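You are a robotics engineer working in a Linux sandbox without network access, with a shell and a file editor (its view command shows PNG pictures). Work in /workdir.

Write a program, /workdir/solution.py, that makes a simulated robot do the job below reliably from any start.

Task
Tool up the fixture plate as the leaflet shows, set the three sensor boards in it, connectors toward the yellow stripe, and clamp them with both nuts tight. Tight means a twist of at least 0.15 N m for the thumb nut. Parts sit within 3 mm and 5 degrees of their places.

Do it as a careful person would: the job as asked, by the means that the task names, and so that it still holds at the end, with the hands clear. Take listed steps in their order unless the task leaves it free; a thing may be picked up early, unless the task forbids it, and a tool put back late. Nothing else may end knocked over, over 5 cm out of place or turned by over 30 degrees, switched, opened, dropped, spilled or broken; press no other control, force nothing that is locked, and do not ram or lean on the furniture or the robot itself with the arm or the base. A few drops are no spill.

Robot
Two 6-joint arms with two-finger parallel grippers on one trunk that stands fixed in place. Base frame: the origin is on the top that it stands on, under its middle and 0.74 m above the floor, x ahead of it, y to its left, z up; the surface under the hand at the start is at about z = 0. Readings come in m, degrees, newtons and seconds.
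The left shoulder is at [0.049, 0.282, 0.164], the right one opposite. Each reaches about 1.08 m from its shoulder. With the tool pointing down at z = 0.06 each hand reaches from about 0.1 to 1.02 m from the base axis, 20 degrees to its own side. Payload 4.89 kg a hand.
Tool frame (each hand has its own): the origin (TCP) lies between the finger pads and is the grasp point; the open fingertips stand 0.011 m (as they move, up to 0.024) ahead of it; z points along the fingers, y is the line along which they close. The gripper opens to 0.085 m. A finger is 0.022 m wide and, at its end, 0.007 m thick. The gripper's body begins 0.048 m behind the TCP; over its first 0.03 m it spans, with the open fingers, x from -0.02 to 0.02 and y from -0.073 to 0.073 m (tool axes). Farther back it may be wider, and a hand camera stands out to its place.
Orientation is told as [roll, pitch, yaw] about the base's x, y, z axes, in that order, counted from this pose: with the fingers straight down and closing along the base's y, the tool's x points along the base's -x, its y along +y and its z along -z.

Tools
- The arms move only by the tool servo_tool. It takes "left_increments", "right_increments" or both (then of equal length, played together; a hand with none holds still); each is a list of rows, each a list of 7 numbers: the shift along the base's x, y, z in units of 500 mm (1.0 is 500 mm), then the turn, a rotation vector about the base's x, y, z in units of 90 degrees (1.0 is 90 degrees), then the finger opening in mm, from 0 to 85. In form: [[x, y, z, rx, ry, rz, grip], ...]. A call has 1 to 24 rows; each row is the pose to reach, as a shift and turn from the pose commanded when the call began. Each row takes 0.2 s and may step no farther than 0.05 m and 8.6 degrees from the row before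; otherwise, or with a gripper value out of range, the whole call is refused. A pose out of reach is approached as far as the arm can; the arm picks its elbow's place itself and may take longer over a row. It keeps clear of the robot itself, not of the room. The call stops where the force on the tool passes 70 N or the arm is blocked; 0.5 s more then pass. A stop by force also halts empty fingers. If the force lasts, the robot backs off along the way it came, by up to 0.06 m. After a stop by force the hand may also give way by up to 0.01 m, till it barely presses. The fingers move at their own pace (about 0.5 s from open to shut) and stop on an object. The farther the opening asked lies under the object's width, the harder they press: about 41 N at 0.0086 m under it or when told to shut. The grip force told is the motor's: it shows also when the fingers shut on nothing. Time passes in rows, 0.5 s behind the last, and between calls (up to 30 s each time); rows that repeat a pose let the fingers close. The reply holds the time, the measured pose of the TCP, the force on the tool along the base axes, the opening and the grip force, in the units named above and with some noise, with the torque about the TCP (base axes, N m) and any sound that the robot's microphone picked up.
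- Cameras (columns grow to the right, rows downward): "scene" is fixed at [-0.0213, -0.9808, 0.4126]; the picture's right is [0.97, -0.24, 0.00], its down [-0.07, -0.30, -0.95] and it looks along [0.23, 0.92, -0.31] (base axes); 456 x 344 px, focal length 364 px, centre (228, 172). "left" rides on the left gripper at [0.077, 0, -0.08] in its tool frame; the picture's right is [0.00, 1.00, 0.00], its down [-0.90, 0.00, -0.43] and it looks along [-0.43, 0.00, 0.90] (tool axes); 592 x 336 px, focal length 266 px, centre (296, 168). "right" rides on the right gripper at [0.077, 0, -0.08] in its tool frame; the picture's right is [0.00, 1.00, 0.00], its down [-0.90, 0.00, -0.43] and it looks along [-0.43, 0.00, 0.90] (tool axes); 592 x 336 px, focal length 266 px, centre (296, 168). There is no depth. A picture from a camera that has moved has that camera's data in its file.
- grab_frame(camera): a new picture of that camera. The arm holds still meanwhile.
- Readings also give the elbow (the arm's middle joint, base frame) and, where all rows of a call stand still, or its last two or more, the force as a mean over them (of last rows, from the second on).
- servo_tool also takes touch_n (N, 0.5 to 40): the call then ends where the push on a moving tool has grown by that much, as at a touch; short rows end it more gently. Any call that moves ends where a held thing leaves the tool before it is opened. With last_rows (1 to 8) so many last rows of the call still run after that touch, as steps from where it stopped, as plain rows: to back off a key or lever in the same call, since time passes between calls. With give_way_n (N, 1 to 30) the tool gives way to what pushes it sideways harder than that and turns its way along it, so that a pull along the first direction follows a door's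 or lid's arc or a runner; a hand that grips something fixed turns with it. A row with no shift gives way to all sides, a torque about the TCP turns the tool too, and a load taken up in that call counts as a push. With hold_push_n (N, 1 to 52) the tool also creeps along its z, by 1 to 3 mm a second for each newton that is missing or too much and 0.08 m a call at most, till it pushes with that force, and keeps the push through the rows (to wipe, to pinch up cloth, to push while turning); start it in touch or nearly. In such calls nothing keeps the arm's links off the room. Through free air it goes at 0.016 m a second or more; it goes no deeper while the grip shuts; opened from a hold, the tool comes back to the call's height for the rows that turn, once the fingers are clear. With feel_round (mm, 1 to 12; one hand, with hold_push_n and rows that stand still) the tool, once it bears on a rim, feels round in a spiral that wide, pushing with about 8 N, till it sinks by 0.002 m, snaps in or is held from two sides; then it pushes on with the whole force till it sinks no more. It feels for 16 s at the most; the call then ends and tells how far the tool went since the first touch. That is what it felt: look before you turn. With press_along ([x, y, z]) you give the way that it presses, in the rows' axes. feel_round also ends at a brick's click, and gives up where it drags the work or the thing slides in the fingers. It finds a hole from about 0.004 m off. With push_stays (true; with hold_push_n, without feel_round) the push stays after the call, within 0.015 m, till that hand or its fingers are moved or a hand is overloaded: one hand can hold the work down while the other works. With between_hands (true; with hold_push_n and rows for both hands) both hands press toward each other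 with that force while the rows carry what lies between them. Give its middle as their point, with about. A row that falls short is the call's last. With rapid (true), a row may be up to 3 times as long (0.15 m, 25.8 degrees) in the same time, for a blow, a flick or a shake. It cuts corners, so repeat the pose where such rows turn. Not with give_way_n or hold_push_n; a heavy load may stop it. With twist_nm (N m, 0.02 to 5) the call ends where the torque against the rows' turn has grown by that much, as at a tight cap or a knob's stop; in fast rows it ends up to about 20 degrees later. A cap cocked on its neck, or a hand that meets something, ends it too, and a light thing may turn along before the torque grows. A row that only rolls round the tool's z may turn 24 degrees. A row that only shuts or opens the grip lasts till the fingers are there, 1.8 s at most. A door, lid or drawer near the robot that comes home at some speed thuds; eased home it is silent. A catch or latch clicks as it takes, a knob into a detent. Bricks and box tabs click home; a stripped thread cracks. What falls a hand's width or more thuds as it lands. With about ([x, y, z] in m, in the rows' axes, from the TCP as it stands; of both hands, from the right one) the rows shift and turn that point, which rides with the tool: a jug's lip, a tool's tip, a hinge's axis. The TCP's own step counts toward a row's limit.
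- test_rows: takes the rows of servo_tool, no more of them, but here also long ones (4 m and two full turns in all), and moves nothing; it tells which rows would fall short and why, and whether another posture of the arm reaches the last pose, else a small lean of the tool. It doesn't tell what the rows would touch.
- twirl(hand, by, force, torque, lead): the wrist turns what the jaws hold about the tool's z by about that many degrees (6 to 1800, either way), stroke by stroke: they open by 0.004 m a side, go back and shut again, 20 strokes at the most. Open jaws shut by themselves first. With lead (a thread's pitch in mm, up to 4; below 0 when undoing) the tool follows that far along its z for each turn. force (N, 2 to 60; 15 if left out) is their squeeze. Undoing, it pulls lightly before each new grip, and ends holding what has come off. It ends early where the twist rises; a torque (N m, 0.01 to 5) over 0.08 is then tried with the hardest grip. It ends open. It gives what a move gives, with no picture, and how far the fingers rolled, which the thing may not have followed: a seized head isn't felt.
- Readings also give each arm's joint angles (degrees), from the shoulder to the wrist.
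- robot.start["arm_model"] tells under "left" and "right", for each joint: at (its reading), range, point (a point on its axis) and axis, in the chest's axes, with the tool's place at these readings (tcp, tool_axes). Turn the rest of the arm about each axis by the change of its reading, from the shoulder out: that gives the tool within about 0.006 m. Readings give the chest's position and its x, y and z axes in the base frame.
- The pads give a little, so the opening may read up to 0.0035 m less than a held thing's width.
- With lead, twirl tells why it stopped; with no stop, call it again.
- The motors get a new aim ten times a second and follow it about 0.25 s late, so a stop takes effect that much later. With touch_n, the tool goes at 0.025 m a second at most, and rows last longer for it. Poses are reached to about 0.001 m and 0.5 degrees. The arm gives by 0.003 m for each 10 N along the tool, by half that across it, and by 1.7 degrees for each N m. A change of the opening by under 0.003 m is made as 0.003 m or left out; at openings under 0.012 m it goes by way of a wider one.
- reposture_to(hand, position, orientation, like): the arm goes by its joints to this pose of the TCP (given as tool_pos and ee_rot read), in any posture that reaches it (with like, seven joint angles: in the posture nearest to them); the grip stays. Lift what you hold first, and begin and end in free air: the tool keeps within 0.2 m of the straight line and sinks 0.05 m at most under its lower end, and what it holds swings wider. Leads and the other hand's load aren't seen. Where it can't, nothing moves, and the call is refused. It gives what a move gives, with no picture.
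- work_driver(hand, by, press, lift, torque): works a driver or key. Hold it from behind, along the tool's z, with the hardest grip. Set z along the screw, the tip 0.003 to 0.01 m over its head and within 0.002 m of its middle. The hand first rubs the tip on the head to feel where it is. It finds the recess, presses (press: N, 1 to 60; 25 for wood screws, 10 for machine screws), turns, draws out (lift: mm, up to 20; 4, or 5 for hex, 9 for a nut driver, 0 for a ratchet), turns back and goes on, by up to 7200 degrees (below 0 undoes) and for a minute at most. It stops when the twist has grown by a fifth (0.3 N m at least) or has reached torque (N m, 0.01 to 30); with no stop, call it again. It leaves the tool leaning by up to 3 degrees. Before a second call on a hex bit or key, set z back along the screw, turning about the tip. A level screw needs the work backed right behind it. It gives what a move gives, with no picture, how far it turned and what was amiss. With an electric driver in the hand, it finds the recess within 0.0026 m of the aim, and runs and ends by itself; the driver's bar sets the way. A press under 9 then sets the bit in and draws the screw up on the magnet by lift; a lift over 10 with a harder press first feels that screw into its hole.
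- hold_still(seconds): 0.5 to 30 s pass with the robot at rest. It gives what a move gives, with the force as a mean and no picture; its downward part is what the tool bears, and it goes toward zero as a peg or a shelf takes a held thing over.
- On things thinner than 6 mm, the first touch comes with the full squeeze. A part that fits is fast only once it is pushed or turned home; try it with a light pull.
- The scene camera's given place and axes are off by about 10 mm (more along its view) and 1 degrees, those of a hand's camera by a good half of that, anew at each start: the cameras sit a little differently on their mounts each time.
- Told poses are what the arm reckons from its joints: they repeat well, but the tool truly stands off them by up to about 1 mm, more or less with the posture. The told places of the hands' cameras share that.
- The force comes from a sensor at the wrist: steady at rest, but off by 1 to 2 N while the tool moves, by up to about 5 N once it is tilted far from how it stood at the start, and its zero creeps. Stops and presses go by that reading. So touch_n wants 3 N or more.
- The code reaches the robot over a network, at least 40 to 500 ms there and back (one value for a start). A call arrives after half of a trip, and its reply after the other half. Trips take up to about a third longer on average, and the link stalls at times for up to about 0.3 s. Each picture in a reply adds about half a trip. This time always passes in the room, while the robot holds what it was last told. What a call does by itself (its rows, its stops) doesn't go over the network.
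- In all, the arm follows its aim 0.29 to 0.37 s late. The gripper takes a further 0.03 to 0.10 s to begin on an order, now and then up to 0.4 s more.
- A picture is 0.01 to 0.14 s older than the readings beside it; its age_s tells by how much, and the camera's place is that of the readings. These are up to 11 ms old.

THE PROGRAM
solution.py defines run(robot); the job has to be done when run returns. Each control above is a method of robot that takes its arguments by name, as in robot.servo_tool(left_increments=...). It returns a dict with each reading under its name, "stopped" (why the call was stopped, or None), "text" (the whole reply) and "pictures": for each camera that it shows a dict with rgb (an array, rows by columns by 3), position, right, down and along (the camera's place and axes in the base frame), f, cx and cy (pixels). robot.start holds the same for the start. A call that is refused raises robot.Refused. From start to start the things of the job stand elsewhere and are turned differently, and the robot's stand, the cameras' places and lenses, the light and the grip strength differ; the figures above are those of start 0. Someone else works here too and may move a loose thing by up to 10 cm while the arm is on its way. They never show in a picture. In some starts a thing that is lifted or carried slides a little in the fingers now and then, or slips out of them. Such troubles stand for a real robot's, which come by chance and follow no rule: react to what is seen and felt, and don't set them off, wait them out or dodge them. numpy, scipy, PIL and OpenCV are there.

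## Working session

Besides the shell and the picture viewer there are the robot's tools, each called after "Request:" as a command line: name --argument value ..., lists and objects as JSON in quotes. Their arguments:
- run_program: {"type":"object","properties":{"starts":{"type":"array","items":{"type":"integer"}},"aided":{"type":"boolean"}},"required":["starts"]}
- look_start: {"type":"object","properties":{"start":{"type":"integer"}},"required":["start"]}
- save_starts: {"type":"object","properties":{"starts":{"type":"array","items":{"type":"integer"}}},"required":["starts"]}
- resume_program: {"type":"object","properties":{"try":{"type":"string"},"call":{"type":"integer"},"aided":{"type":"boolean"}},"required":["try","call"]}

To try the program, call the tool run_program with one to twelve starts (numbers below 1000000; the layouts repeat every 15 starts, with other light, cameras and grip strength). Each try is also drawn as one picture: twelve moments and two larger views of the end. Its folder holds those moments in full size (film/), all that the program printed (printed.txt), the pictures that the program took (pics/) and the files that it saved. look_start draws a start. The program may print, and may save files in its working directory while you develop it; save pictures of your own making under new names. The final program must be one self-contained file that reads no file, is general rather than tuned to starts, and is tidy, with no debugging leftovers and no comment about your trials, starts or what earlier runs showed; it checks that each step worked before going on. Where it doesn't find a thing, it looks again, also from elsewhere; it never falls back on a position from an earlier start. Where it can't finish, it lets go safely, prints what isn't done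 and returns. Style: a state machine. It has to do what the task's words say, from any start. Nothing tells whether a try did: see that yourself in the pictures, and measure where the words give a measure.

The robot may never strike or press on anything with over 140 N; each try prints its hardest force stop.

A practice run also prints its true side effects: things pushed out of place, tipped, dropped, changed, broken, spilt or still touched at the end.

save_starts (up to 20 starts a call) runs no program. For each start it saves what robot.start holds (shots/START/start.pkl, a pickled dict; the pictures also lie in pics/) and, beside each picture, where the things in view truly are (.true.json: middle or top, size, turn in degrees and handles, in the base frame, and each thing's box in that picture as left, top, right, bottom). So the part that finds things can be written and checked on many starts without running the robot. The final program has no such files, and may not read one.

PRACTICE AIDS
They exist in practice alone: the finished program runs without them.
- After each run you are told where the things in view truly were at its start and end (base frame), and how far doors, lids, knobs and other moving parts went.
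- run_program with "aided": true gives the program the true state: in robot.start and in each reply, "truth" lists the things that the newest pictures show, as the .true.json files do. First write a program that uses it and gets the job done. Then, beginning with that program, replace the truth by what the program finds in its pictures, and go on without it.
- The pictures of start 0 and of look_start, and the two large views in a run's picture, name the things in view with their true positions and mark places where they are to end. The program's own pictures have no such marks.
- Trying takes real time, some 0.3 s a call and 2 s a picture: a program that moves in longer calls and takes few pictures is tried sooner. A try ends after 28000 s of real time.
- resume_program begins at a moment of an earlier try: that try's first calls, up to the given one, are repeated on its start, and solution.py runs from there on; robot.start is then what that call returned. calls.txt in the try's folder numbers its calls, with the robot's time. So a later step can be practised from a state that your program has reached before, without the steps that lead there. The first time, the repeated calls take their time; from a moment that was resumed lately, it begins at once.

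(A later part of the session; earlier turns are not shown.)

```bash
cd /workdir; cat src/z_main.py
```

```text
# --------------------------------------------------------------------------------------
# The job
# --------------------------------------------------------------------------------------

# Where the camera goes to survey the table: x, y toward the arm's own side, z, yaw and pitch.
SURVEY = ((0.20, 0.80, 0.48, 60, 25), (0.52, 0.58, 0.50, 0, 25), (0.61, 0.33, 0.45, 0, 22), (0.71, 0.08, 0.50, 130, 10),
          (0.50, 0.00, 0.50, 0, 25), (0.50, 0.28, 0.48, 0, 25), (0.28, 0.00, 0.46, 0, 25), (0.22, -0.10, 0.44, 0, 40),
          (0.28, 0.28, 0.48, 0, 25), (0.33, 0.60, 0.48, 0, 25))
# From where it views the plate to find its own place on the hand: reach, yaw and pitch.
CALIBRATION = ((0.30, 0, 20), (0.24, 0, -5), (0.26, -80, 0), (0.26, -150, 15), (0.26, -80, 25), (0.26, 70, 10),
               (0.33, -40, 10), (0.33, 30, 25))
WIDE = 0.085
TALLEST_LOOSE_PART = 0.025
MOST_SETBACKS, MOST_SEARCHES, MOST_LEADS, MOST_INSERTIONS = 16, 7, 3, 4
NUT_PITCH_MM, NUT_TORQUE = 1.0, 0.3


class Job:
    """The state machine: each state is a method that returns the next state, or None at the end."""

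    def __init__(self, robot):
        self.robot = robot
        self.arms = [Arm(robot, "left"), Arm(robot, "right")]
        self.arms[0].other, self.arms[1].other = self.arms[1], self.arms[0]
        self.world, self.views = None, []
        self.part, self.pick, self.goal, self.held = None, None, None, None
        self.refused, self.setbacks, self.audited = [], 0, True
        self.lost, self.searches, self.leads, self.dead_ends = [], 0, [], []

    def run(self):
        state = self.survey
        while state is not None:
            try:
                state = state()
            except (self.robot.Refused, np.linalg.LinAlgError) as error:
                self.setback(f"{state.__name__} failed: {error}")
                state = None if state == self.finish else self.finish if self.setbacks > 2 * MOST_SETBACKS else self.recover

    # ---- helpers -----------------------------------------------------------------------

    def setback(self, reason):
        self.setbacks += 1
        print(reason)

    def relief(self, *without):
        if self.world is None:
            return Relief(np.full(GRID_SIZE, Terrain.TALLEST, np.float32))
        return self.world.relief(*without, lowest=TALLEST_LOOSE_PART)

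    def rest(self, arm):
        return distance(arm.aim, arm.rest) < 0.01 or travel(arm, arm.rest, self.relief())

    def go(self, arm, goal, opening=WIDE):
        """Takes an empty hand to a pose, with the other arm out of its way."""
        if room_for(arm, [goal], self.relief(), other_at_rest=True)[0] < LEAST_ROOM or not self.rest(arm.other):
            return False
        self.arm, arm.opening = arm, opening
        return travel(arm, goal, self.relief())

    def tour(self, shift):
        views = []
        for arm in self.arms:
            for x, y, z, yaw, pitch in SURVEY:
                if self.go(arm, arm.viewing((x - shift, (y + shift) * arm.sign, z), 0.0, yaw * arm.sign, pitch)):
                    views.append(arm.look())
        return views

    def look_around(self, point, reach, count, yaw=0.0, pitch=5.0):
        """Views of a point from several sides; where there are too few, also from farther off and aslant."""
        views, ways = [], ((0.0, pitch), (0.1, pitch), (0.08, -20.0), (0.12, 55.0))
        for (back, lean), arm, more in itertools.product(ways, (self.arm, self.arm.other), (0, 180, 90, -90, 45, -135, -45, 135)):
            if len(views) < (min(count, 3) if back else count) and self.go(arm, arm.viewing(point, reach + back, yaw + more, lean)):
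                views.append(arm.look())
        return views

    def confirmed(self, part, view):
        """Whether that view, or else a closer one from another side, shows the part in its seat."""
        return (sits(self.world, part, part.frame, view)
                or any(sits(self.world, part, part.frame, closer) for closer in self.look_around(part.middle, 0.17, 2, 90.0)))

    def holding(self):
        return self.held is not None and -0.005 < self.arm.gap - self.pick.grip.width < 0.003

    def load(self):
        """The points that the held part may take up, in the tool's axes; it can swing a little in the fingers."""
        return np.vstack([apply(swing(self.arm.gap, degrees) @ self.held, self.part.shape.skin(0.008)) for degrees in (-5, 5)])

    def lower(self, target, force, stride=0.0025, beyond=0.0):
        """Moves the hand down to a pose, or that far beyond it, but no farther than until it presses on something.

        Returns how far above the pose it ends. An early stop is tried again, as it may be a false one.
        """
        for _ in range(2):
            self.arm.move(raised(target, -beyond), stride, touch_n=force)
            if self.arm.tool[2, 3] - target[2, 3] < 0.002:
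                break
        return self.arm.tool[2, 3] - target[2, 3]

    def is_in(self, target):
        """Whether the held part has gone into its seat, where the hand would be at target; a nut, onto its thread."""
        if not self.holding():
            return False
        if self.part.kind == "nut":
            return self.thread_takes()
        height = self.arm.tool[2, 3] - target[2, 3]
        return -0.004 < height < 0.002 or (height < self.goal.seat.entry and sits(self.world, self.part, self.goal.frame, self.arm.look()))

    def thread_takes(self):
        """Turns the nut a little way onto its stud; returns whether it then holds against a light pull."""
        arm = self.arm
        arm.move(raised(arm.aim, 0.006), 0.003)
        arm.move(raised(arm.aim, -0.012), 0.002, touch_n=6.0)
        start, height, turned = arm.aim, arm.tool[2, 3], arm.aim @ turn("z", 112)
        arm.follow([raised(start, -0.15 * MM * k) @ turn("z", 14 * k) for k in range(1, 9)])
        arm.follow([raised(turned, 0.0035)] * 4)
        taken = self.holding() and arm.tool[2, 3] < height + 0.0015
        arm.move(turned if taken else raised(start, 0.002))
        return taken

    def twirl(self):
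        """Turns the nut under the hand until it is tight; returns whether it got so."""
        for _ in range(6):
            self.arm.note(self.robot.twirl(hand=self.arm.side, by=1800, force=15, torque=NUT_TORQUE, lead=NUT_PITCH_MM))
            if self.arm.stopped:
                return "twist" in self.arm.stopped
        return False

    def let_go(self, opening):
        self.held, self.arm.opening = None, opening
        self.arm.follow([raised(self.arm.aim, 0.5 * MM)] * 4)
        self.arm.move(backed(self.arm.aim, HOVER), 0.015)

    def lose(self, part):
        """Takes a part off the list of known things, to be searched for."""
        if part.seat is not None:
            part.seat.part, part.seat.tight, part.seat = None, False, None
        self.world.parts.remove(part)
        self.lost.append(part)
        return self.choose

    def book(self, part, seat):
        """Notes that a part is in a seat."""
        part.seat, seat.part = seat, part
        print(f"A {part.kind} is in its seat.")

    def missing(self):
        counts = collections.Counter(seat.kind for seat in self.world.open_seats())
        return counts - collections.Counter(part.kind for part in self.world.loose())

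    # ---- states: getting to know the table -----------------------------------------------

    def survey(self):
        self.views += self.tour(0.04 * self.setbacks)
        plate = find_plate(self.views)
        if plate is None:
            self.setback("The fixture plate was not seen.")
            return self.survey if self.setbacks < 3 else self.finish
        self.world = World(plate, self.arms)
        self.world.learn(self.views)
        return self.calibrate

    def calibrate(self):
        for arm in (self.arm, self.arm.other):
            if arm.plate is None:
                goals = [arm.viewing(self.world.plate[:3, 3], reach + 0.03 * self.setbacks, yaw * arm.sign, pitch)
                         for reach, yaw, pitch in CALIBRATION]
                views = list(itertools.islice((arm.look() for goal in goals if self.go(arm, goal)), 6))
                arm.plate = calibrate(arm, views, self.world.plate)
                self.views += views
        if all(arm.plate is not None for arm in self.arms):
            return self.take_stock
        self.setback("A camera's place on its hand could not be measured.")
        return self.calibrate if self.setbacks < 3 else self.finish

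    def take_stock(self):
        first, second = (arm.plate for arm in self.arms)
        self.world = world = World(levelled(nudged(first, difference(second, first) / 2), PLATE_TOP), self.arms)
        world.first_views, self.setbacks = self.views, 0
        for view in self.views:
            view.forget()
        world.learn(self.views)
        for kind, frame in find_parts(self.views, self.missing(), world.plate, [], world.table()):
            if self.missing()[kind]:
                world.parts.append(Part(kind, frame))
        world.learn()
        return self.choose

    def inspect(self):
        """Measures a part, and the room around it, from several sides."""
        part = self.part
        count, pitch = (2, 25.0) if part.kind == "bar" else (3, 0.0)
        views = self.look_around(part.middle, 0.24, count, yaw_of(part.frame), pitch)
        frame = measure_loose(self.world, part, views) if views else part.frame
        if frame is None:
            self.setback(f"A {part.kind} is not where it was.")
            return self.lose(part)
        part.frame, part.inspected = frame, True
        self.world.learn(views)
        return self.choose

    def search(self):
        """Looks for a missing part: in turn where it was last seen, all over the table, and closely about the plate."""
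        world, kind = self.world, self.lost[0].kind if self.lost else self.world.open_seats()[0].kind
        rounds, stage = divmod(self.searches if self.lost else 3 * self.searches + 1, 3)
        if self.searches >= MOST_SEARCHES:
            print(f"A {kind} was not found.")
            return self.finish
        self.searches += 1
        if stage == 0:
            area = around(self.lost[0].middle, 0.24)
            views = self.look_around(self.lost[0].middle, 0.38 if kind == "bar" else 0.30, 4, 40.0 * rounds, 15.0)
        elif stage == 1:
            area, views = world.whole_table(), self.tour(0.02 * (rounds % 3))
        else:
            area = footprint([(PLATE, world.plate)], 0.08)
            views = [view for y in (-0.09, 0.09) for view in self.look_around(apply(world.plate, (0, y, 0)), 0.24, 4, 40.0 * rounds, 35.0)]
        locator = Locator(world, kind, views)
        leads = [(found.evidence + locator.bonus(found.frame), Part(kind, found.frame)) for found in locator.sightings(area, 8)]
        if stage == 1:
            leads += [(locator.refined(frame, spread(MM, 1.0)).evidence + locator.BARE, Part(kind, frame))
                      for _, frame in find_parts(views, {kind: 1}, world.plate, world.things()[1:], world.table())]
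        leads.sort(key=lambda lead: -lead[0] / (1 + 2 * sum(np.linalg.norm(lead[1].middle - point) < 0.02 for point in self.dead_ends)))
        self.leads = [part for _, part in leads[:MOST_LEADS + stage % 2]]
        return self.choose

    def examine(self):
        """Looks closely at a place where the missing part may lie, to learn whether and how it does."""
        world, part = self.world, self.leads.pop(0)
        reach, yaw = 0.30 if part.kind == "bar" else 0.20, 40.0 * len(self.dead_ends)
        views = self.look_around(part.middle, reach, 3, yaw, 28.0) + self.look_around(part.middle, reach, 2, yaw + 90.0, 0.0)
        located = Locator(world, part.kind, views).pose_near(part.middle) if views else None
        part.frame = part.frame if located is None else located
        seat = None if located is None else world.seat_at(part.kind, located)
        measured = measure_loose(world, part, views) if views and seat is None else None
        if located is None and (measured is None or world.knows(part.kind, measured)):
            self.dead_ends.append(part.middle)
            return self.choose
        part.frame, part.inspected = located if measured is None else measured, True
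        world.parts.append(part)
        world.learn(views)
        if seat is not None:
            self.book(part, seat)
        self.lost, self.searches, self.leads, self.dead_ends = self.lost[1:], 0, [], []
        return self.choose

    # ---- states: moving a part -----------------------------------------------------------

    def choose(self):
        """Finds what is lost, clears the plate of strays, checks the work so far, and else takes the leaflet's next step."""
        world = self.world
        strays = [part for part in world.loose() if part.on_plate]
        if self.setbacks > MOST_SETBACKS:
            return self.finish
        if self.leads:
            return self.examine
        if self.lost:
            return self.search
        if not strays and not self.audited:
            return self.audit
        if not world.open_seats():
            return self.retighten
        parts = strays or world.loose(world.open_seats()[0].kind)
        return self.plan(parts) if parts else self.search

    def plan(self, parts):
        """Settles which of the parts to move, how and where to; returns the state that begins it."""
        world, arms = self.world, (self.arm, self.arm.other)
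        unseen = [part for part in parts if not part.inspected]
        in_the_way = [] if unseen else world.neighbours(parts)
        for method, movable in ((Planner.to_seat, parts), (Planner.aside, parts), (Planner.aside, in_the_way)):
            plans = [plan for part in movable if (plan := method(Planner(world, part, self.refused), arms))]
            if plans:
                _, self.pick, self.goal = min(plans, key=lambda plan: plan[0])
                self.arm, self.part = self.pick.arm, self.pick.part
                doubtful = self.part.kind == "bar" or (self.part.kind == "board" and self.part.frame[2, 3] > 0.005)
                return self.inspect if doubtful and not self.part.inspected else self.approach
        if unseen:
            self.part = unseen[0]
            return self.inspect
        self.setback(f"No way was found to take the next {parts[0].kind}.")
        again, self.refused = world.venture(parts) or bool(self.refused), []
        return self.choose if again else self.finish

    def approach(self):
        pick, part = self.pick, self.part
        tool = pick.frame @ pick.grip.tool
        if not self.go(pick.arm, backed(tool, HOVER), pick.opening):
            self.refused.append((pick.arm, tool))
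            self.setback(f"The {pick.arm.side} hand did not get to a {part.kind}.")
            return self.choose
        views = [self.arm.look()]
        frame = measure_loose(self.world, part, views)
        if frame is None and part.inspected and Locator(self.world, part.kind, views, (part,)).still_at(part.frame):
            return self.grasp
        if frame is None:
            self.setback(f"A {part.kind} does not show under the hand.")
            return self.lose(part)
        shift, part.frame = frame @ inverse(part.frame), frame
        self.pick = pick._replace(frame=shift @ pick.frame)
        if part.kind == "bar" and (distance(shift @ tool, tool) > 0.002 or angle_between(shift @ tool, tool) > 1.0):
            self.setback("The bar has been moved.")
            return self.inspect
        return self.grasp if distance(shift @ tool, tool) < 0.004 and angle_between(shift @ tool, tool) < 5.0 else self.choose

    def grasp(self):
        arm, pick, part = self.arm, self.pick, self.part
        tool = pick.frame @ pick.grip.tool
        arm.move(backed(tool, 0.6 * HOVER), 0.01)
        if self.lower(tool, 7.0, 0.004) < 0.003:
            arm.grip(0.0)
            self.held = inverse(pick.grip.tool)
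            if self.holding():
                return self.carry
        self.setback(f"A {part.kind} was not gripped.")
        self.refused.append((arm, tool))
        self.let_go(pick.opening)
        self.leads = [part]
        return self.lose(part)

    def carry(self):
        arm, pick, part = self.arm, self.pick, self.part
        start, load = arm.aim, self.load()
        if pick.way_out.any():
            arm.move(pose(pick.way_out + MM * UP) @ arm.aim, 0.004)
        arm.move(pose(0.015 * part.up) @ arm.aim, 0.008)
        planner = Planner(self.world, part, self.refused)
        more = (planner.seats(arm, pick.grip, start) if self.goal.seat else
                planner.places_aside(arm, pick.grip, start, Part(part.kind, self.goal.frame).upward))
        for self.goal in itertools.chain([self.goal], itertools.islice(more, 6)):
            tool = self.goal.frame @ pick.grip.tool
            hover = raised(tool, 0.012 + 0.1 * part.shape.radius + (self.goal.seat.entry if self.goal.seat else 0.0))
            if self.holding() and travel(arm, hover, self.relief(part), load) and self.holding():
                return self.insert if self.goal.seat else self.set_down
            if not self.holding():
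                return self.dropped
            self.refused.append((arm, tool))
        self.setback(f"No way was found to carry a {part.kind}.")
        return self.recover

    def insert(self):
        """Aims by sight and lowers the part; where it stands up on a rim, feels round for the way in."""
        arm, part, seat, on_rim = self.arm, self.part, self.goal.seat, False
        for _ in range(MOST_INSERTIONS):
            view = arm.look()
            self.held = measure_held(part, self.held, view, height_known=on_rim)
            others = self.world.things(part) + [(part.shape, view.tool @ self.held)]
            target = plate_offset(self.world, view, others) @ self.goal.frame @ inverse(self.held)
            arm.move(raised(target, seat.entry + 0.005), 0.005)
            self.lower(raised(target, seat.entry * (part.kind == "nut")), 5.0 if part.kind == "board" else 8.0, beyond=0.007)
            done = self.is_in(target)
            if self.holding() and not done:
                arm.follow([arm.aim] * 2, hold_push_n=9.0, feel_round=4.0)
                done = self.is_in(target)
            if not self.holding():
                return self.dropped
            if done:
                return self.screw_down if part.kind == "nut" else self.release
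            height = arm.tool[2, 3] - target[2, 3]
            print(f"A {part.kind} stopped {height / MM:.1f} mm above its seat.")
            on_rim = height > seat.entry - 0.003 and part.kind != "nut"
            arm.move(raised(arm.aim, 0.014 + max(0.0, seat.entry - height)), 0.004)
            self.held = pose((0.0, 0.0, on_rim * (height - seat.entry))) @ self.held
        self.setback(f"A {part.kind} did not go into its seat.")
        return self.recover

    def screw_down(self):
        seated = self.goal.frame @ inverse(self.held)
        self.goal.seat.tight = self.twirl() and self.arm.tool[2, 3] < seated[2, 3] + 0.003
        return self.release

    def release(self):
        self.let_go(self.goal.opening)
        return self.verify

    def verify(self):
        part, seat = self.part, self.goal.seat
        part.frame = self.goal.frame
        if not (seat.tight or self.confirmed(part, self.arm.look())):
            self.setback(f"A {part.kind} is not in its seat.")
            return self.lose(part)
        self.book(part, seat)
        self.setbacks, self.refused, self.audited = 0, [], bool(self.world.open_seats(part.kind))
        return self.choose

    def audit(self):
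        """Checks that every seated part that can be seen is still in its seat."""
        world, self.audited = self.world, True
        for view in self.look_around(world.plate[:3, 3], 0.23, 1, yaw_of(world.plate), 20.0):
            for part in [seat.part for seat in reversed(world.seats) if seat.part is not None]:
                in_sight = view.shows(apply(part.frame, part.shape.skin(0.005)), world.things(part)[1:]).mean() > 0.45
                if in_sight and not self.confirmed(part, view):
                    self.setback(f"A {part.kind} has left its seat.")
                    self.lose(part)
        return self.choose

    def set_down(self):
        """Puts the held part on the table, to be looked at afresh."""
        self.setback(f"A {self.part.kind} is set down to be taken again.")
        self.lower(self.goal.frame @ self.pick.grip.tool, 4.0, 0.002, 0.004)
        self.let_go(self.goal.opening)
        self.part.frame, self.leads = self.goal.frame, [self.part]
        return self.lose(self.part)

    def dropped(self):
        self.setback(f"A {self.part.kind} slipped out of the fingers.")
        self.part.frame = levelled(self.arm.tool @ self.held, 0.01)
        self.let_go(self.pick.opening)
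        self.audited = not any(seat.part for seat in self.world.seats)
        return self.lose(self.part)

    def recover(self):
        """Sets down what the hand holds, to begin afresh."""
        if self.world is None or not self.world.first_views:
            return self.finish
        if self.held is None:
            return self.choose
        arm, part, grip = self.arm, self.part, self.pick.grip
        load, upward = self.load(), Part(part.kind, arm.tool @ self.held).upward
        goals = Planner(self.world, part, self.refused).places_aside(arm, grip, arm.tool, upward)
        for self.goal in itertools.islice(goals, 10):
            if self.holding() and travel(arm, raised(self.goal.frame @ grip.tool, 0.012), self.relief(part), load):
                return self.set_down
        if not self.holding():
            return self.dropped
        self.goal = Goal(raised(arm.tool @ self.held, -apply(arm.tool, load)[:, 2].min()), None, self.pick.opening, 0.0)
        return self.set_down

    # ---- states: the end -----------------------------------------------------------------

    def retighten(self):
        """The second nut may have drawn the bar away from the first, so both are tried again."""
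        grip = seating_grips("nut")[0]
        for seat in self.world.seats[-2:]:
            part, planner = seat.part, Planner(self.world, seat.part, self.refused)
            ways = ((arm, goal) for arm in (self.arm, self.arm.other) for goal in itertools.islice(planner.seats(arm, grip, arm.aim), 3))
            for arm, goal in ways:
                tool = raised(goal.frame, part.frame[2, 3] - goal.frame[2, 3]) @ grip.tool
                if self.go(arm, raised(tool, HOVER), goal.opening):
                    seat.tight = self.lower(tool, 7.0, 0.004) < 0.003 and self.twirl()
                    self.let_go(goal.opening)
                    break
            if not seat.tight:
                self.setback("A nut is not tight.")
                self.leads = [part]
                return self.lose(part)
        return self.finish

    def finish(self):
        for arm in (self.arm, self.arm.other):
            self.rest(arm)
        seats = leaflet_steps() if self.world is None else self.world.seats
        undone = collections.Counter(f"{seat.kind} not set" if seat.part is None else "nut not tight"
                                     for seat in seats if seat.part is None or (seat.kind == "nut" and not seat.tight))
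        print("Not done: " + ", ".join(f"{count} x {what}" for what, count in undone.items()) if undone else "The job is done.")


def run(robot):
    Job(robot).run()
```

```bash
cd /workdir; cat src/j_plan.py src/k_locate.py src/l_see.py
```

```text
# --------------------------------------------------------------------------------------
# Choosing a hand, a grip and a goal
# --------------------------------------------------------------------------------------

HOVER = 0.05
# The play of each open finger, the room that it keeps to other things, and a cost.
CLEARANCES = ((0.005, 0.006, 0), (0.004, 0.004, 15), (0.003, 0.002, 40))

Pick = collections.namedtuple("Pick", "arm part frame grip opening way_out cost")
Goal = collections.namedtuple("Goal", "frame seat opening cost")


def clearances(tools, width, relief):
    """For each pose of the hand: the widest opening that is clear, or 0, and its cost."""
    tools = np.asarray(tools)
    openings, costs, left = np.zeros(len(tools)), np.zeros(len(tools)), np.arange(len(tools))
    for play, margin, cost in reversed(CLEARANCES):
        if len(left):
            left = left[hand_clears(tools[left], width + 2 * play, relief, margin, 0.001)]
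            openings[left], costs[left] = width + 2 * play, cost
    return openings, costs


def tightness(arm, tools, relief):
    """A cost that grows as the arm comes near the robot's own bulk, or None if it comes too near."""
    room = room_for(arm, tools, relief, other_at_rest=True).min()
    return None if room < LEAST_ROOM else 1.5 * max(0.0, AMPLE_ROOM - room) / MM


def cheapest_first(options, surcharge):
    """Yields options by their cost, with a surcharge that is worked out only as far as needed."""
    queue = [(option.cost, number, False, option) for number, option in enumerate(options)]
    heapq.heapify(queue)
    while queue:
        cost, number, final, option = heapq.heappop(queue)
        if final:
            yield option._replace(cost=cost)
        elif (more := surcharge(option)) is not None:
            heapq.heappush(queue, (cost + more, number, True, option))


class Planner:
    """Plans the moving of one part. Poses that the robot has turned down are not planned again."""

    def __init__(self, world, part, refused):
        self.world, self.part, self.refused = world, part, refused
        self.relief = world.relief(part)

    def allowed(self, arm, tool):
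        return not any(arm is other and distance(tool, bad) < 0.012 and angle_between(tool, bad) < 10 for other, bad in self.refused)

    def ways_out(self):
        """Level shifts that free the part from under what overhangs it, the best first; none is needed mostly."""
        world, points, ways = self.world, apply(self.part.frame, self.part.shape.skin(0.004)), []
        if points[:, 2].min() > 0.022 or world.cover(points) < -0.0015:
            return [np.zeros(3)]
        loose = Relief(np.where(footprint([(PLATE, world.plate)], 0.003), np.float32(0), self.relief.heights))
        for yaw in range(0, 360, 15):
            shifts = np.arange(0.003, 0.12, 0.003)[:, None] * turn("z", yaw)[:3, 0]
            covers = world.cover(points + shifts[:, None])
            last = np.argmax(covers < -0.004)
            if covers[last] < -0.004 and covers[:last + 1].max() < world.cover(points) + MM:
                clear = loose.clears(points + shifts[:last + 1, None] + 0.002 * UP, 0.002, 0.0).all()
                ways.append((last + 100 * (not clear), shifts[last]))
        return [way for _, way in sorted(ways, key=lambda pair: pair[0])]

    def picks(self, arms, grips):
        """Yields the ways to pick the part up, the best first."""
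        part, ways, options = self.part, self.ways_out(), []
        skin = apply(inverse(self.world.plate) @ part.frame, part.shape.skin(0.02))
        for width in {grip.width for grip in grips}:
            pairs = [(frame, grip) for frame in twins(part.kind, part.frame) for grip in grips if grip.width == width]
            openings, costs = clearances([frame @ grip.tool for frame, grip in pairs], width, self.relief)
            options += [Pick(arm, part, frame, grip, opening, None, cost + grip.cost + 12 * rank)
                        for (frame, grip), opening, cost in zip(pairs, openings, costs) if opening
                        for rank, arm in enumerate(arms)]

        def way_out(pick):
            tool = pick.frame @ pick.grip.tool
            paths = ((way, straight(tool, pose(way) @ tool, 0.006) + straight(pose(way) @ tool, pose(way + 0.03 * part.up) @ tool, 0.01))
                     for way in ways)
            return next((way for way, path in paths if hand_clears(path, pick.grip.width, self.relief, 0.002, 0.001).all()), None)

        def surcharge(pick):
            arm, tool = pick.arm, pick.frame @ pick.grip.tool
            hover = backed(tool, HOVER)
            tight = tightness(arm, [tool, hover], self.relief) if self.allowed(arm, tool) else None
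            way_in = straight(tool, hover, 0.0125)
            if tight is None or not hand_clears(way_in, pick.opening, self.relief, 0.002, 0.001).all() or way_out(pick) is None:
                return None
            hidden = PLATE.hides(apply(inverse(self.world.plate), (hover @ arm.mount)[:3, 3]), skin).mean()
            return tight + 80 * hidden + 0.04 * abs(arm.kinematics.joints(tool)[5] - arm.angles[5])

        return (pick._replace(way_out=way_out(pick)) for pick in cheapest_first(options, surcharge))

    def _goals(self, arm, grip, places, start):
        """The feasible ones of (pose, seat, cost) triples as goals, the best first."""
        openings, costs = clearances([frame @ grip.tool for frame, _, _ in places], grip.width, self.relief) if places else ((), ())
        options = [Goal(frame, seat, opening, cost + more) for (frame, seat, cost), opening, more in zip(places, openings, costs) if opening]
        wrist = arm.kinematics.joints(start)

        def surcharge(goal):
            tool = goal.frame @ grip.tool
            tools = [tool, raised(tool, HOVER), backed(tool, HOVER)]
            if goal.seat is not None and goal.seat.kind == "nut":
                tools += [tool @ turn("z", roll) for roll in range(-130, 131, 20)]
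                if any(q is None or abs(q[5]) > 35 for q in [arm.kinematics.joints(tool)]):
                    return None
            tight = tightness(arm, tools, self.relief) if self.allowed(arm, tool) else None
            if tight is None or (goal.seat is not None and tight > 45):
                return None
            return tight + (0.0 if wrist is None else 0.04 * abs(arm.kinematics.joints(tool)[5] - wrist[5]))

        return cheapest_first(options, surcharge)

    def seats(self, arm, grip, start):
        """Yields the seats that the arm can fill with that grip, the best first; for a seated part, its own."""
        seats = [self.part.seat] if self.part.seat else self.world.open_seats(self.part.kind)
        return self._goals(arm, grip, [(frame, seat, 2.0 * rank) for rank, seat in enumerate(seats)
                                       for frame in twins(seat.kind, self.world.plate @ seat.place)], start)

    @functools.lru_cache(maxsize=8)
    def bare_places(self, upward):
        """Poses on the bare table, with room all round and in reach of both hands, and their costs."""
        lying = stance(self.part.kind, upward)
        outline = apply(lying, self.part.shape.skin(0.008))[:, :2]
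        room = cv2.distanceTransform((self.relief.heights == 0).astype(np.uint8), cv2.DIST_L2, 3) * CELL
        tall = cv2.distanceTransform((self.relief.heights < 0.07).astype(np.uint8), cv2.DIST_L2, 3) * CELL
        spots = np.array(list(itertools.product(np.arange(0.10, 0.56, 0.01), np.arange(-0.45, 0.451, 0.01))))
        from_bases = np.hypot(spots[:, 0] - 0.06, 0.42 - np.abs(spots[:, 1]))
        far = np.hypot(spots[:, 0] - 0.06, 0.42 + np.abs(spots[:, 1]))
        costs = (np.maximum(0.0, 0.33 - from_bases) + np.maximum(0.0, far - 0.80) + np.maximum(0.0, 0.12 - tall[cells_of(spots)])
                 + 0.02 * np.linalg.norm(spots - self.part.middle[:2], axis=1)) / MM
        costs[np.linalg.norm(spots - self.part.middle[:2], axis=1) < 0.03] += 100
        places = []
        for yaw in range(0, 360, 15):
            least = room[cells_of(spots[:, None] + outline @ turn("z", yaw)[:2, :2].T)].min(axis=1)
            total = np.where(least > 0.012, costs + 2 * np.maximum(0.0, 0.04 - least) / MM, np.inf)
            for _ in range(4):
                best = total.argmin()
                if np.isfinite(total[best]):
                    places.append((flat(*spots[best], 0.0, yaw) @ lying, None, total[best]))
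                    total[np.linalg.norm(spots - spots[best], axis=1) < 0.12] = np.inf
        return places

    def places_aside(self, arm, grip, start, upward):
        """Yields the places on the table where the arm can set the part down, the best first."""
        return self._goals(arm, grip, self.bare_places(upward), start)

    def _first(self, picks, goals_for):
        """The cheapest pair among the first picks that have a goal, or None."""
        pairs, barren = [], set()
        for pick in picks:
            if (pick.arm, id(pick.grip)) not in barren:
                goal = next(goals_for(pick.arm, pick.grip, pick.frame @ pick.grip.tool), None)
                if goal is None:
                    barren.add((pick.arm, id(pick.grip)))
                else:
                    pairs.append((pick.cost + goal.cost, pick, goal))
            if len(pairs) >= 6 or len(barren) > 40 or (pairs and pick.cost > min(pair[0] for pair in pairs)):
                break
        return min(pairs, key=lambda pair: pair[0], default=None)

    def to_seat(self, arms):
        """A plan (cost, pick, goal) that takes the part straight to a seat, or None."""
        if self.part.upward != UPRIGHT or self.part.kind != self.world.open_seats()[0].kind:
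            return None
        return self._first(self.picks(arms, seating_grips(self.part.kind)), self.seats)

    def aside(self, arms):
        """A plan that sets the part down where it is easy to take: upright, a step nearer to that, or else as it lies."""
        kind, before = self.part.kind, self.part.upward
        for after in dict.fromkeys((*(HALF_WAY.get(kind, ()) if before == INVERTED else [UPRIGHT]), before)):
            plan = self._first(self.picks(arms, moving_grips(kind, before, after)), functools.partial(self.places_aside, upward=after))
            if plan is not None:
                return plan
        return None


# --------------------------------------------------------------------------------------
# Finding a part in any stance, on the table or on other things
# --------------------------------------------------------------------------------------

Sighting = collections.namedtuple("Sighting", "evidence agreement frame")


class Locator:
    """Looks for a part of one kind in some views, beside the things that are known."""

    CHANCE, BARE, TILE, GUESSES_PER_TILE, MOST_GUESSES = 0.2, 8.0, 0.07, 4, 70

    def __init__(self, world, kind, views, without=()):
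        self.world, self.kind, self.shape, self.views, self.without = world, kind, SKETCHES[kind], views, without
        self.others, self.grains = world.things(*without), {}
        self.known = self.others + [(PLATE_SKETCH, world.plate)]
        self.known += [(SKETCHES[part.kind], part.frame) for part in world.parts if part not in without]
        self.fills, self.enough = {view: view.fill(kind) for view in views}, 0.3 if kind == "board" else 0.52

    def grain(self, view, blur):
        """A view's grain and, as a third layer, its weight: 0 at the robot and at the edges of known things."""
        if (view, blur) not in self.grains:
            weight = cv2.erode(view.open.astype(np.uint8), disc(6))
            for shape, frame in self.known if view in self.views else ():
                _, pixels, normals = edges_in_view(view, shape, frame)
                along = 2.0 * normals[:, ::-1] * (1, -1)
                cv2.polylines(weight, list(np.stack([pixels - along, pixels + along], axis=1).round().astype(np.int32)), False, 0, 2)
            self.grains[view, blur] = np.float32(np.dstack([view.grain(blur), weight]) * weight[..., None])
        return self.grains[view, blur]

    def matched(self, view, frame, blur, shifts=np.zeros((1, 3)), others=(), most=1000):
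        """For each shift of the part: how many of its edge points agree with a view's grain, and how many are in sight.

        A grain that runs one way throughout, as along some long edge, counts for nothing.
        """
        edges, _, normals = edges_in_view(view, self.shape, frame, others)
        if not len(edges):
            return np.zeros((2, len(shifts)))
        some = np.unique(np.linspace(0, len(edges) - 1, min(most, len(edges))).round().astype(int))
        back, (x, y) = inverse(view.camera), normals[some].T
        local = np.float32(apply(back @ frame, edges[some, :3]))[:, None] + np.float32(shifts @ back[:3, :3].T)
        found = view.sample(local[..., :2] * (np.float32(view.focal) / local[..., 2:]) + np.float32(view.centre), self.grain(view, blur))
        ways = np.float32([x * x - y * y, 2 * x * y])
        ways -= ways.mean(axis=1, keepdims=True) * (self.kind in ROUND)
        return np.array([ways[0] @ found[..., 0] + ways[1] @ found[..., 1], found[..., 2].sum(axis=0)]) * len(edges) / len(some)

    def judged(self, views, frame, blur=0.5):
        """A pose with the evidence for it: each edge point counts by how much better than chance it agrees."""
        total, count = sum((self.matched(view, frame, blur, others=self.others)[:, 0] for view in views), np.zeros(2))
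        return Sighting((total - self.CHANCE * count) / (len(views) + 0.5), total / (count + 10.0), frame)

    def filled(self, points, others=()):
        """For each point: the share of the views that have the part's colour there."""
        hits, seen = np.zeros(len(points)), np.full(len(points), 0.2)
        for view, fill in self.fills.items():
            shown = np.flatnonzero(view.shows(points, others))
            columns, rows = view.project(points[shown])[0].round().astype(int).T
            hits[shown] += fill[rows, columns]
            seen[shown] += view.open[rows, columns]
        return hits / seen

    def taken(self, points):
        """Which points lie in the table or in one of the known things."""
        return np.any([points[:, 2] < 0.0] + [shape.contains(apply(inverse(frame), points)) for shape, frame in self.others], axis=0)

    def places(self, area):
        """Points (x, y and the height of the part's underside) in an area where its colour shows."""
        tops = cv2.dilate(self.world.relief(*self.without).heights, disc(min(self.shape.radius, 0.04) / CELL))
        on_plate, found = footprint([(PLATE, self.world.plate)], 0.0), []
        for level in np.concatenate([np.arange(0.0, 0.025, 0.0045), np.arange(PLATE_TOP, 0.085, 0.0035)]):
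            cells = np.argwhere(area & (level < tops + 0.002) & (on_plate if level >= PLATE_TOP else ~on_plate))
            places = np.column_stack([GRID_ORIGIN + CELL * cells, np.full(len(cells), level)])
            places = places[self.filled(places + self.shape.middle[2] * UP) > self.enough]
            found.append(places[~self.taken(places + self.shape.middle[2] * UP)])
        return np.vstack(found)

    def guesses(self, places, count):
        """The poses, among all stances and yaws at some places close together, whose edges agree best."""
        centre, found, kept = places.mean(axis=0), [], []
        views = best_views(self.views, self.kind, pose(centre), (), 4)
        for upward in STANCES[self.kind] if views else ():
            span = 1 if self.kind in ROUND and upward[0] == 0 else 180 if self.kind in ("bar", "sleeve") else 360
            for yaw in np.arange(0, span, min(15.0, math.degrees(0.0035 / self.shape.radius))):
                frame = flat(*centre, yaw) @ stance(self.kind, upward)
                total, shown = sum(self.matched(view, frame, 1.0, places - centre, most=40) for view in views)
                scores = (total - self.CHANCE * shown) / (len(views) + 0.5)
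                found.append((scores.max(), upward, pose(places[scores.argmax()] - centre) @ frame))
        for score, upward, frame in sorted(found, key=lambda entry: -entry[0]):
            if len(kept) < count and not any(upward == same and distance(frame, other) < 0.008 and angle_between(frame, other) < 35
                                             for _, same, other in kept):
                kept.append((score, upward, frame))
        return kept

    def refined(self, guess, deviation):
        views = best_views(self.views, self.kind, guess, self.others, 5) or self.views[:1]
        fit = Fit(self.shape, guess, views, deviation, (4, 3, 2, 1.5), self.others, pivot=pose(apply(guess, self.shape.middle)))
        return self.judged(views, fit.frame)

    def sunk(self, frame):
        """Whether a pose has the part reach into the table or the plate."""
        points = apply(frame, self.shape.skin(0.005))
        return points[:, 2].min() < -0.002 or PLATE.contains(apply(inverse(self.world.plate), points), -0.0032).any()

    def bonus(self, frame):
        """The evidence that lies in the place alone, as nothing used to be on the bare table."""
        clutter = (self.world.scenery[cells_of(apply(frame, self.shape.skin(0.008)))] > 0).mean()
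        return self.BARE if clutter < 0.1 else 0.0 if frame[2, 3] > 0.035 else -4.0

    def possible(self, frame):
        """Whether a part could lie in that pose, and its edges are not those of things that were there all along."""
        if self.world.seat_at(self.kind, frame):
            return True
        if self.world.knows(self.kind, frame, self.without):
            return False
        core = apply(frame, 0.7 * self.shape.skin(0.005) + 0.3 * self.shape.middle)
        if self.taken(core).mean() > 0.3 or self.filled(core, self.others).mean() < self.enough:
            return False
        earlier = [] if self.bonus(frame) > 0 else best_views(self.world.first_views, self.kind, frame, self.others[:1], 5)
        return self.judged(earlier, frame, 1.0).agreement < 0.3

    def sightings(self, area, most, apart=0.02):
        """The likeliest poses of the part in an area, which lie that far apart at least."""
        places, guesses, kept = self.places(area), [], []
        if len(places):
            tiles = np.unique(np.floor((places - places.min(axis=0)) / self.TILE), axis=0, return_inverse=True)[1].ravel()
            for tile in range(tiles.max() + 1):
                guesses += self.guesses(places[tiles == tile], max(self.GUESSES_PER_TILE, 16 // (tiles.max() + 1)))
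        guesses.sort(key=lambda guess: -guess[0] - self.bonus(guess[2]))
        seats = [self.world.plate @ seat.place for seat in self.world.open_seats(self.kind)]
        found = [self.refined(frame, spread(0.004, 10.0)) for _, _, frame in guesses[:self.MOST_GUESSES]]
        found = [self.resting(sighting.frame) if self.sunk(sighting.frame) else sighting for sighting in found]
        found += [self.refined(frame, spread(MM, 0.5)) for frame in seats if area[cells_of(apply(frame, self.shape.middle))]]
        for sighting in sorted(found, key=lambda found: -found.evidence - self.bonus(found.frame)):
            middle = apply(sighting.frame, self.shape.middle)
            alone = all(np.linalg.norm(apply(other.frame, self.shape.middle) - middle) >= apart for other in kept)
            if len(kept) < most and sighting.agreement > 0.22 and alone and self.possible(sighting.frame):
                kept.append(sighting)
        return kept

    def resting(self, frame):
        """The sighting near a pose that has the part lie level on the table or the plate, unless it is in a seat."""
        part = Part(self.kind, plain_twin(self.kind, frame))
        if self.world.seat_at(self.kind, part.frame):
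            return self.refined(frame, spread(0.1 * MM, 0.05))
        lying = stance(self.kind, part.upward)
        level = flat(*part.middle[:2], PLATE_TOP * part.on_plate, yaw_of(part.frame @ inverse(lying))) @ lying
        return self.refined(level, spread((0.002, 0.002, 0.1 * MM), 0.05, 5.0))

    def pose_near(self, point):
        """The pose of the part near a point, or None. Poses at rest are preferred."""
        found = self.sightings(around(point, 0.022), 5, 0.0)
        ranked = [(0.8, sighting) for sighting in found] + [(1.0, self.resting(sighting.frame)) for sighting in found]
        if not found or max(sighting.agreement for sighting in found) < (0.29 if self.kind in ("pin", "nut") else 0.5):
            return None
        return plain_twin(self.kind, max(ranked, key=lambda pair: pair[0] * pair[1].evidence * abs(pair[1].agreement) ** 0.5)[1].frame)

    def still_at(self, frame):
        """Whether the views show the part within a few millimetres of a pose, as far as they show that place."""
        shifts = np.array(list(itertools.product(range(-2, 3), range(-2, 3), [0]))) * MM
        total, count = sum(self.matched(view, frame, 1.0, shifts, self.others) for view in self.views)
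        return bool((total >= self.CHANCE * count).any())


# --------------------------------------------------------------------------------------
# Measuring one part from near by
# --------------------------------------------------------------------------------------

CONVINCING = 0.55


def measure_loose(world, part, views):
    """The pose of an upright board, or of another part upright on the table, at about its known place, or None.

    A single view is not trusted to tell where along its length the bar lies.
    """
    others, best = world.things(part), None
    if part.upward != UPRIGHT or (part.kind != "board" and (part.frame[2, 3] > 0.003 or tilt_of(part.frame) > 3.0)):
        return None
    if part.kind == "board":
        start = slide(views, part.shape, part.frame, 0.006, others)[1]
        best = settle("board", [start, part.frame], views, freedom("board", 0.004), others)
        if abs(best.frame[2, 3]) > 0.003 or tilt_of(best.frame) > 3.0:
            return best.frame if best.support > 0.8 * CONVINCING else None
    lying = part.frame if best is None else levelled(best.frame, 0.0)
    spins = (0,) if part.kind in ROUND or best is not None else (-1, 0, 1) if part.kind == "bar" else (-4, 0, 4)
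    start = max((slide(views, part.shape, lying @ turn("z", spin), 0.006, others) for spin in spins), key=lambda found: found[0])[1]
    best = Fit(part.shape, start, views, spread((0.004, 0.004, 0.1 * MM), 0.05, 0.05 if part.kind in ROUND else 6.0), (4, 3, 2, 1.5), others)
    if best.support < CONVINCING * (0.8 if part.kind == "board" else 1.0):
        return None
    if part.kind == "bar" and len(views) == 1:
        return best.frame @ pose((0.0, (inverse(best.frame) @ part.frame)[1, 3], 0.0))
    return best.frame


def plate_offset(world, view, others):
    """How far the plate shows from its known pose in a view: the arm's error in that posture."""
    deviation = spread((0.7 * MM, 0.7 * MM, 0.15 * MM), 0.04, 0.15)
    fit = Fit(PLATE, view.arm.plate, [view], deviation, (4, 3, 2), others[1:])
    return levelled(fit.frame, PLATE_TOP) @ inverse(world.plate)


def pinch(gap):
    """The middle of where the pads press on a part, in the tool's axes."""
    return pose((0.0, 0.0, fingertip(gap) - 0.0055))


def swing(gap, degrees):
    """A held part's turn about the line between the pads, in the tool's axes."""
    return pinch(gap) @ turn("y", degrees) @ inverse(pinch(gap))


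def measure_held(part, held, view, height_known=False):
    """A part's pose in the tool's axes.

    One picture cannot tell a shift along the tool's x from a slide along its z. A small offset
    is taken as the former; a large one as the latter, unless a touch has told the height.
    """
    def fit(x, z, pitch, changes):
        deviation = np.append(np.array([x, 0.1, z]) * MM, np.radians([0.1, pitch, 0.3]))
        return max((Fit(SHAPES_OVER_PLATE[part.kind], view.tool @ change @ held, [view], deviation, (5, 3, 2, 1.5),
                        expected=view.tool @ held, pivot=view.tool @ pinch(view.gap)) for change in changes),
                   key=lambda found: found.support)

    steps, pitch = np.arange(-0.006, 0.0091, 0.003), 0.7 if part.kind in ROUND else 4.0
    swings = [swing(view.gap, degrees) for degrees in range(-16, 17, 4) if degrees and part.kind not in ROUND]
    if height_known:
        best = fit(3.0, 0.3, pitch, [pose((step, 0, 0)) for step in steps[:-1]] + swings)
    else:
        best, slid = fit(0.8, 0.4, 0.5, [pose()]), fit(0.5, 5.0, pitch, [pose((0, 0, step)) for step in steps] + swings)
        if slid.support > best.support + 0.1 or abs((inverse(view.tool) @ slid.frame - held)[2, 3]) > 0.002:
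            best = slid
    return inverse(view.tool) @ best.frame if best.support > 0.4 else held


def sits(world, part, place, view):
    """Whether a view shows the part in that place on the plate."""
    shape, others = SHAPES_OVER_PLATE[part.kind], world.things(part)
    place = plate_offset(world, view, others + [(shape, place)]) @ place
    deviation = spread((0.7 * MM, 0.7 * MM, 0.005), 0.5 if part.kind in ROUND else 2.0, 0.05 if part.kind in ROUND else 2.0)
    fits = [Fit(shape, place, [view], np.minimum(deviation, spread(0.7 * MM, 2.0)), (4, 3, 2, 1.5), others)]
    fits += [Fit(shape, raised(place, height), [view], deviation, (4, 3, 2, 1.5), others, place) for height in (0.0, 0.004, 0.008)]
    best = max((fit for fit in fits if fit is fits[0] or fit.frame[2, 3] > place[2, 3] - 0.003), key=lambda fit: fit.support)
    off = difference(best.frame, place)
    return best.support > 0.4 and np.hypot(*off[:2]) < 0.0025 and off[2] < 0.0028 and angle_between(best.frame, place) < 3.5
```

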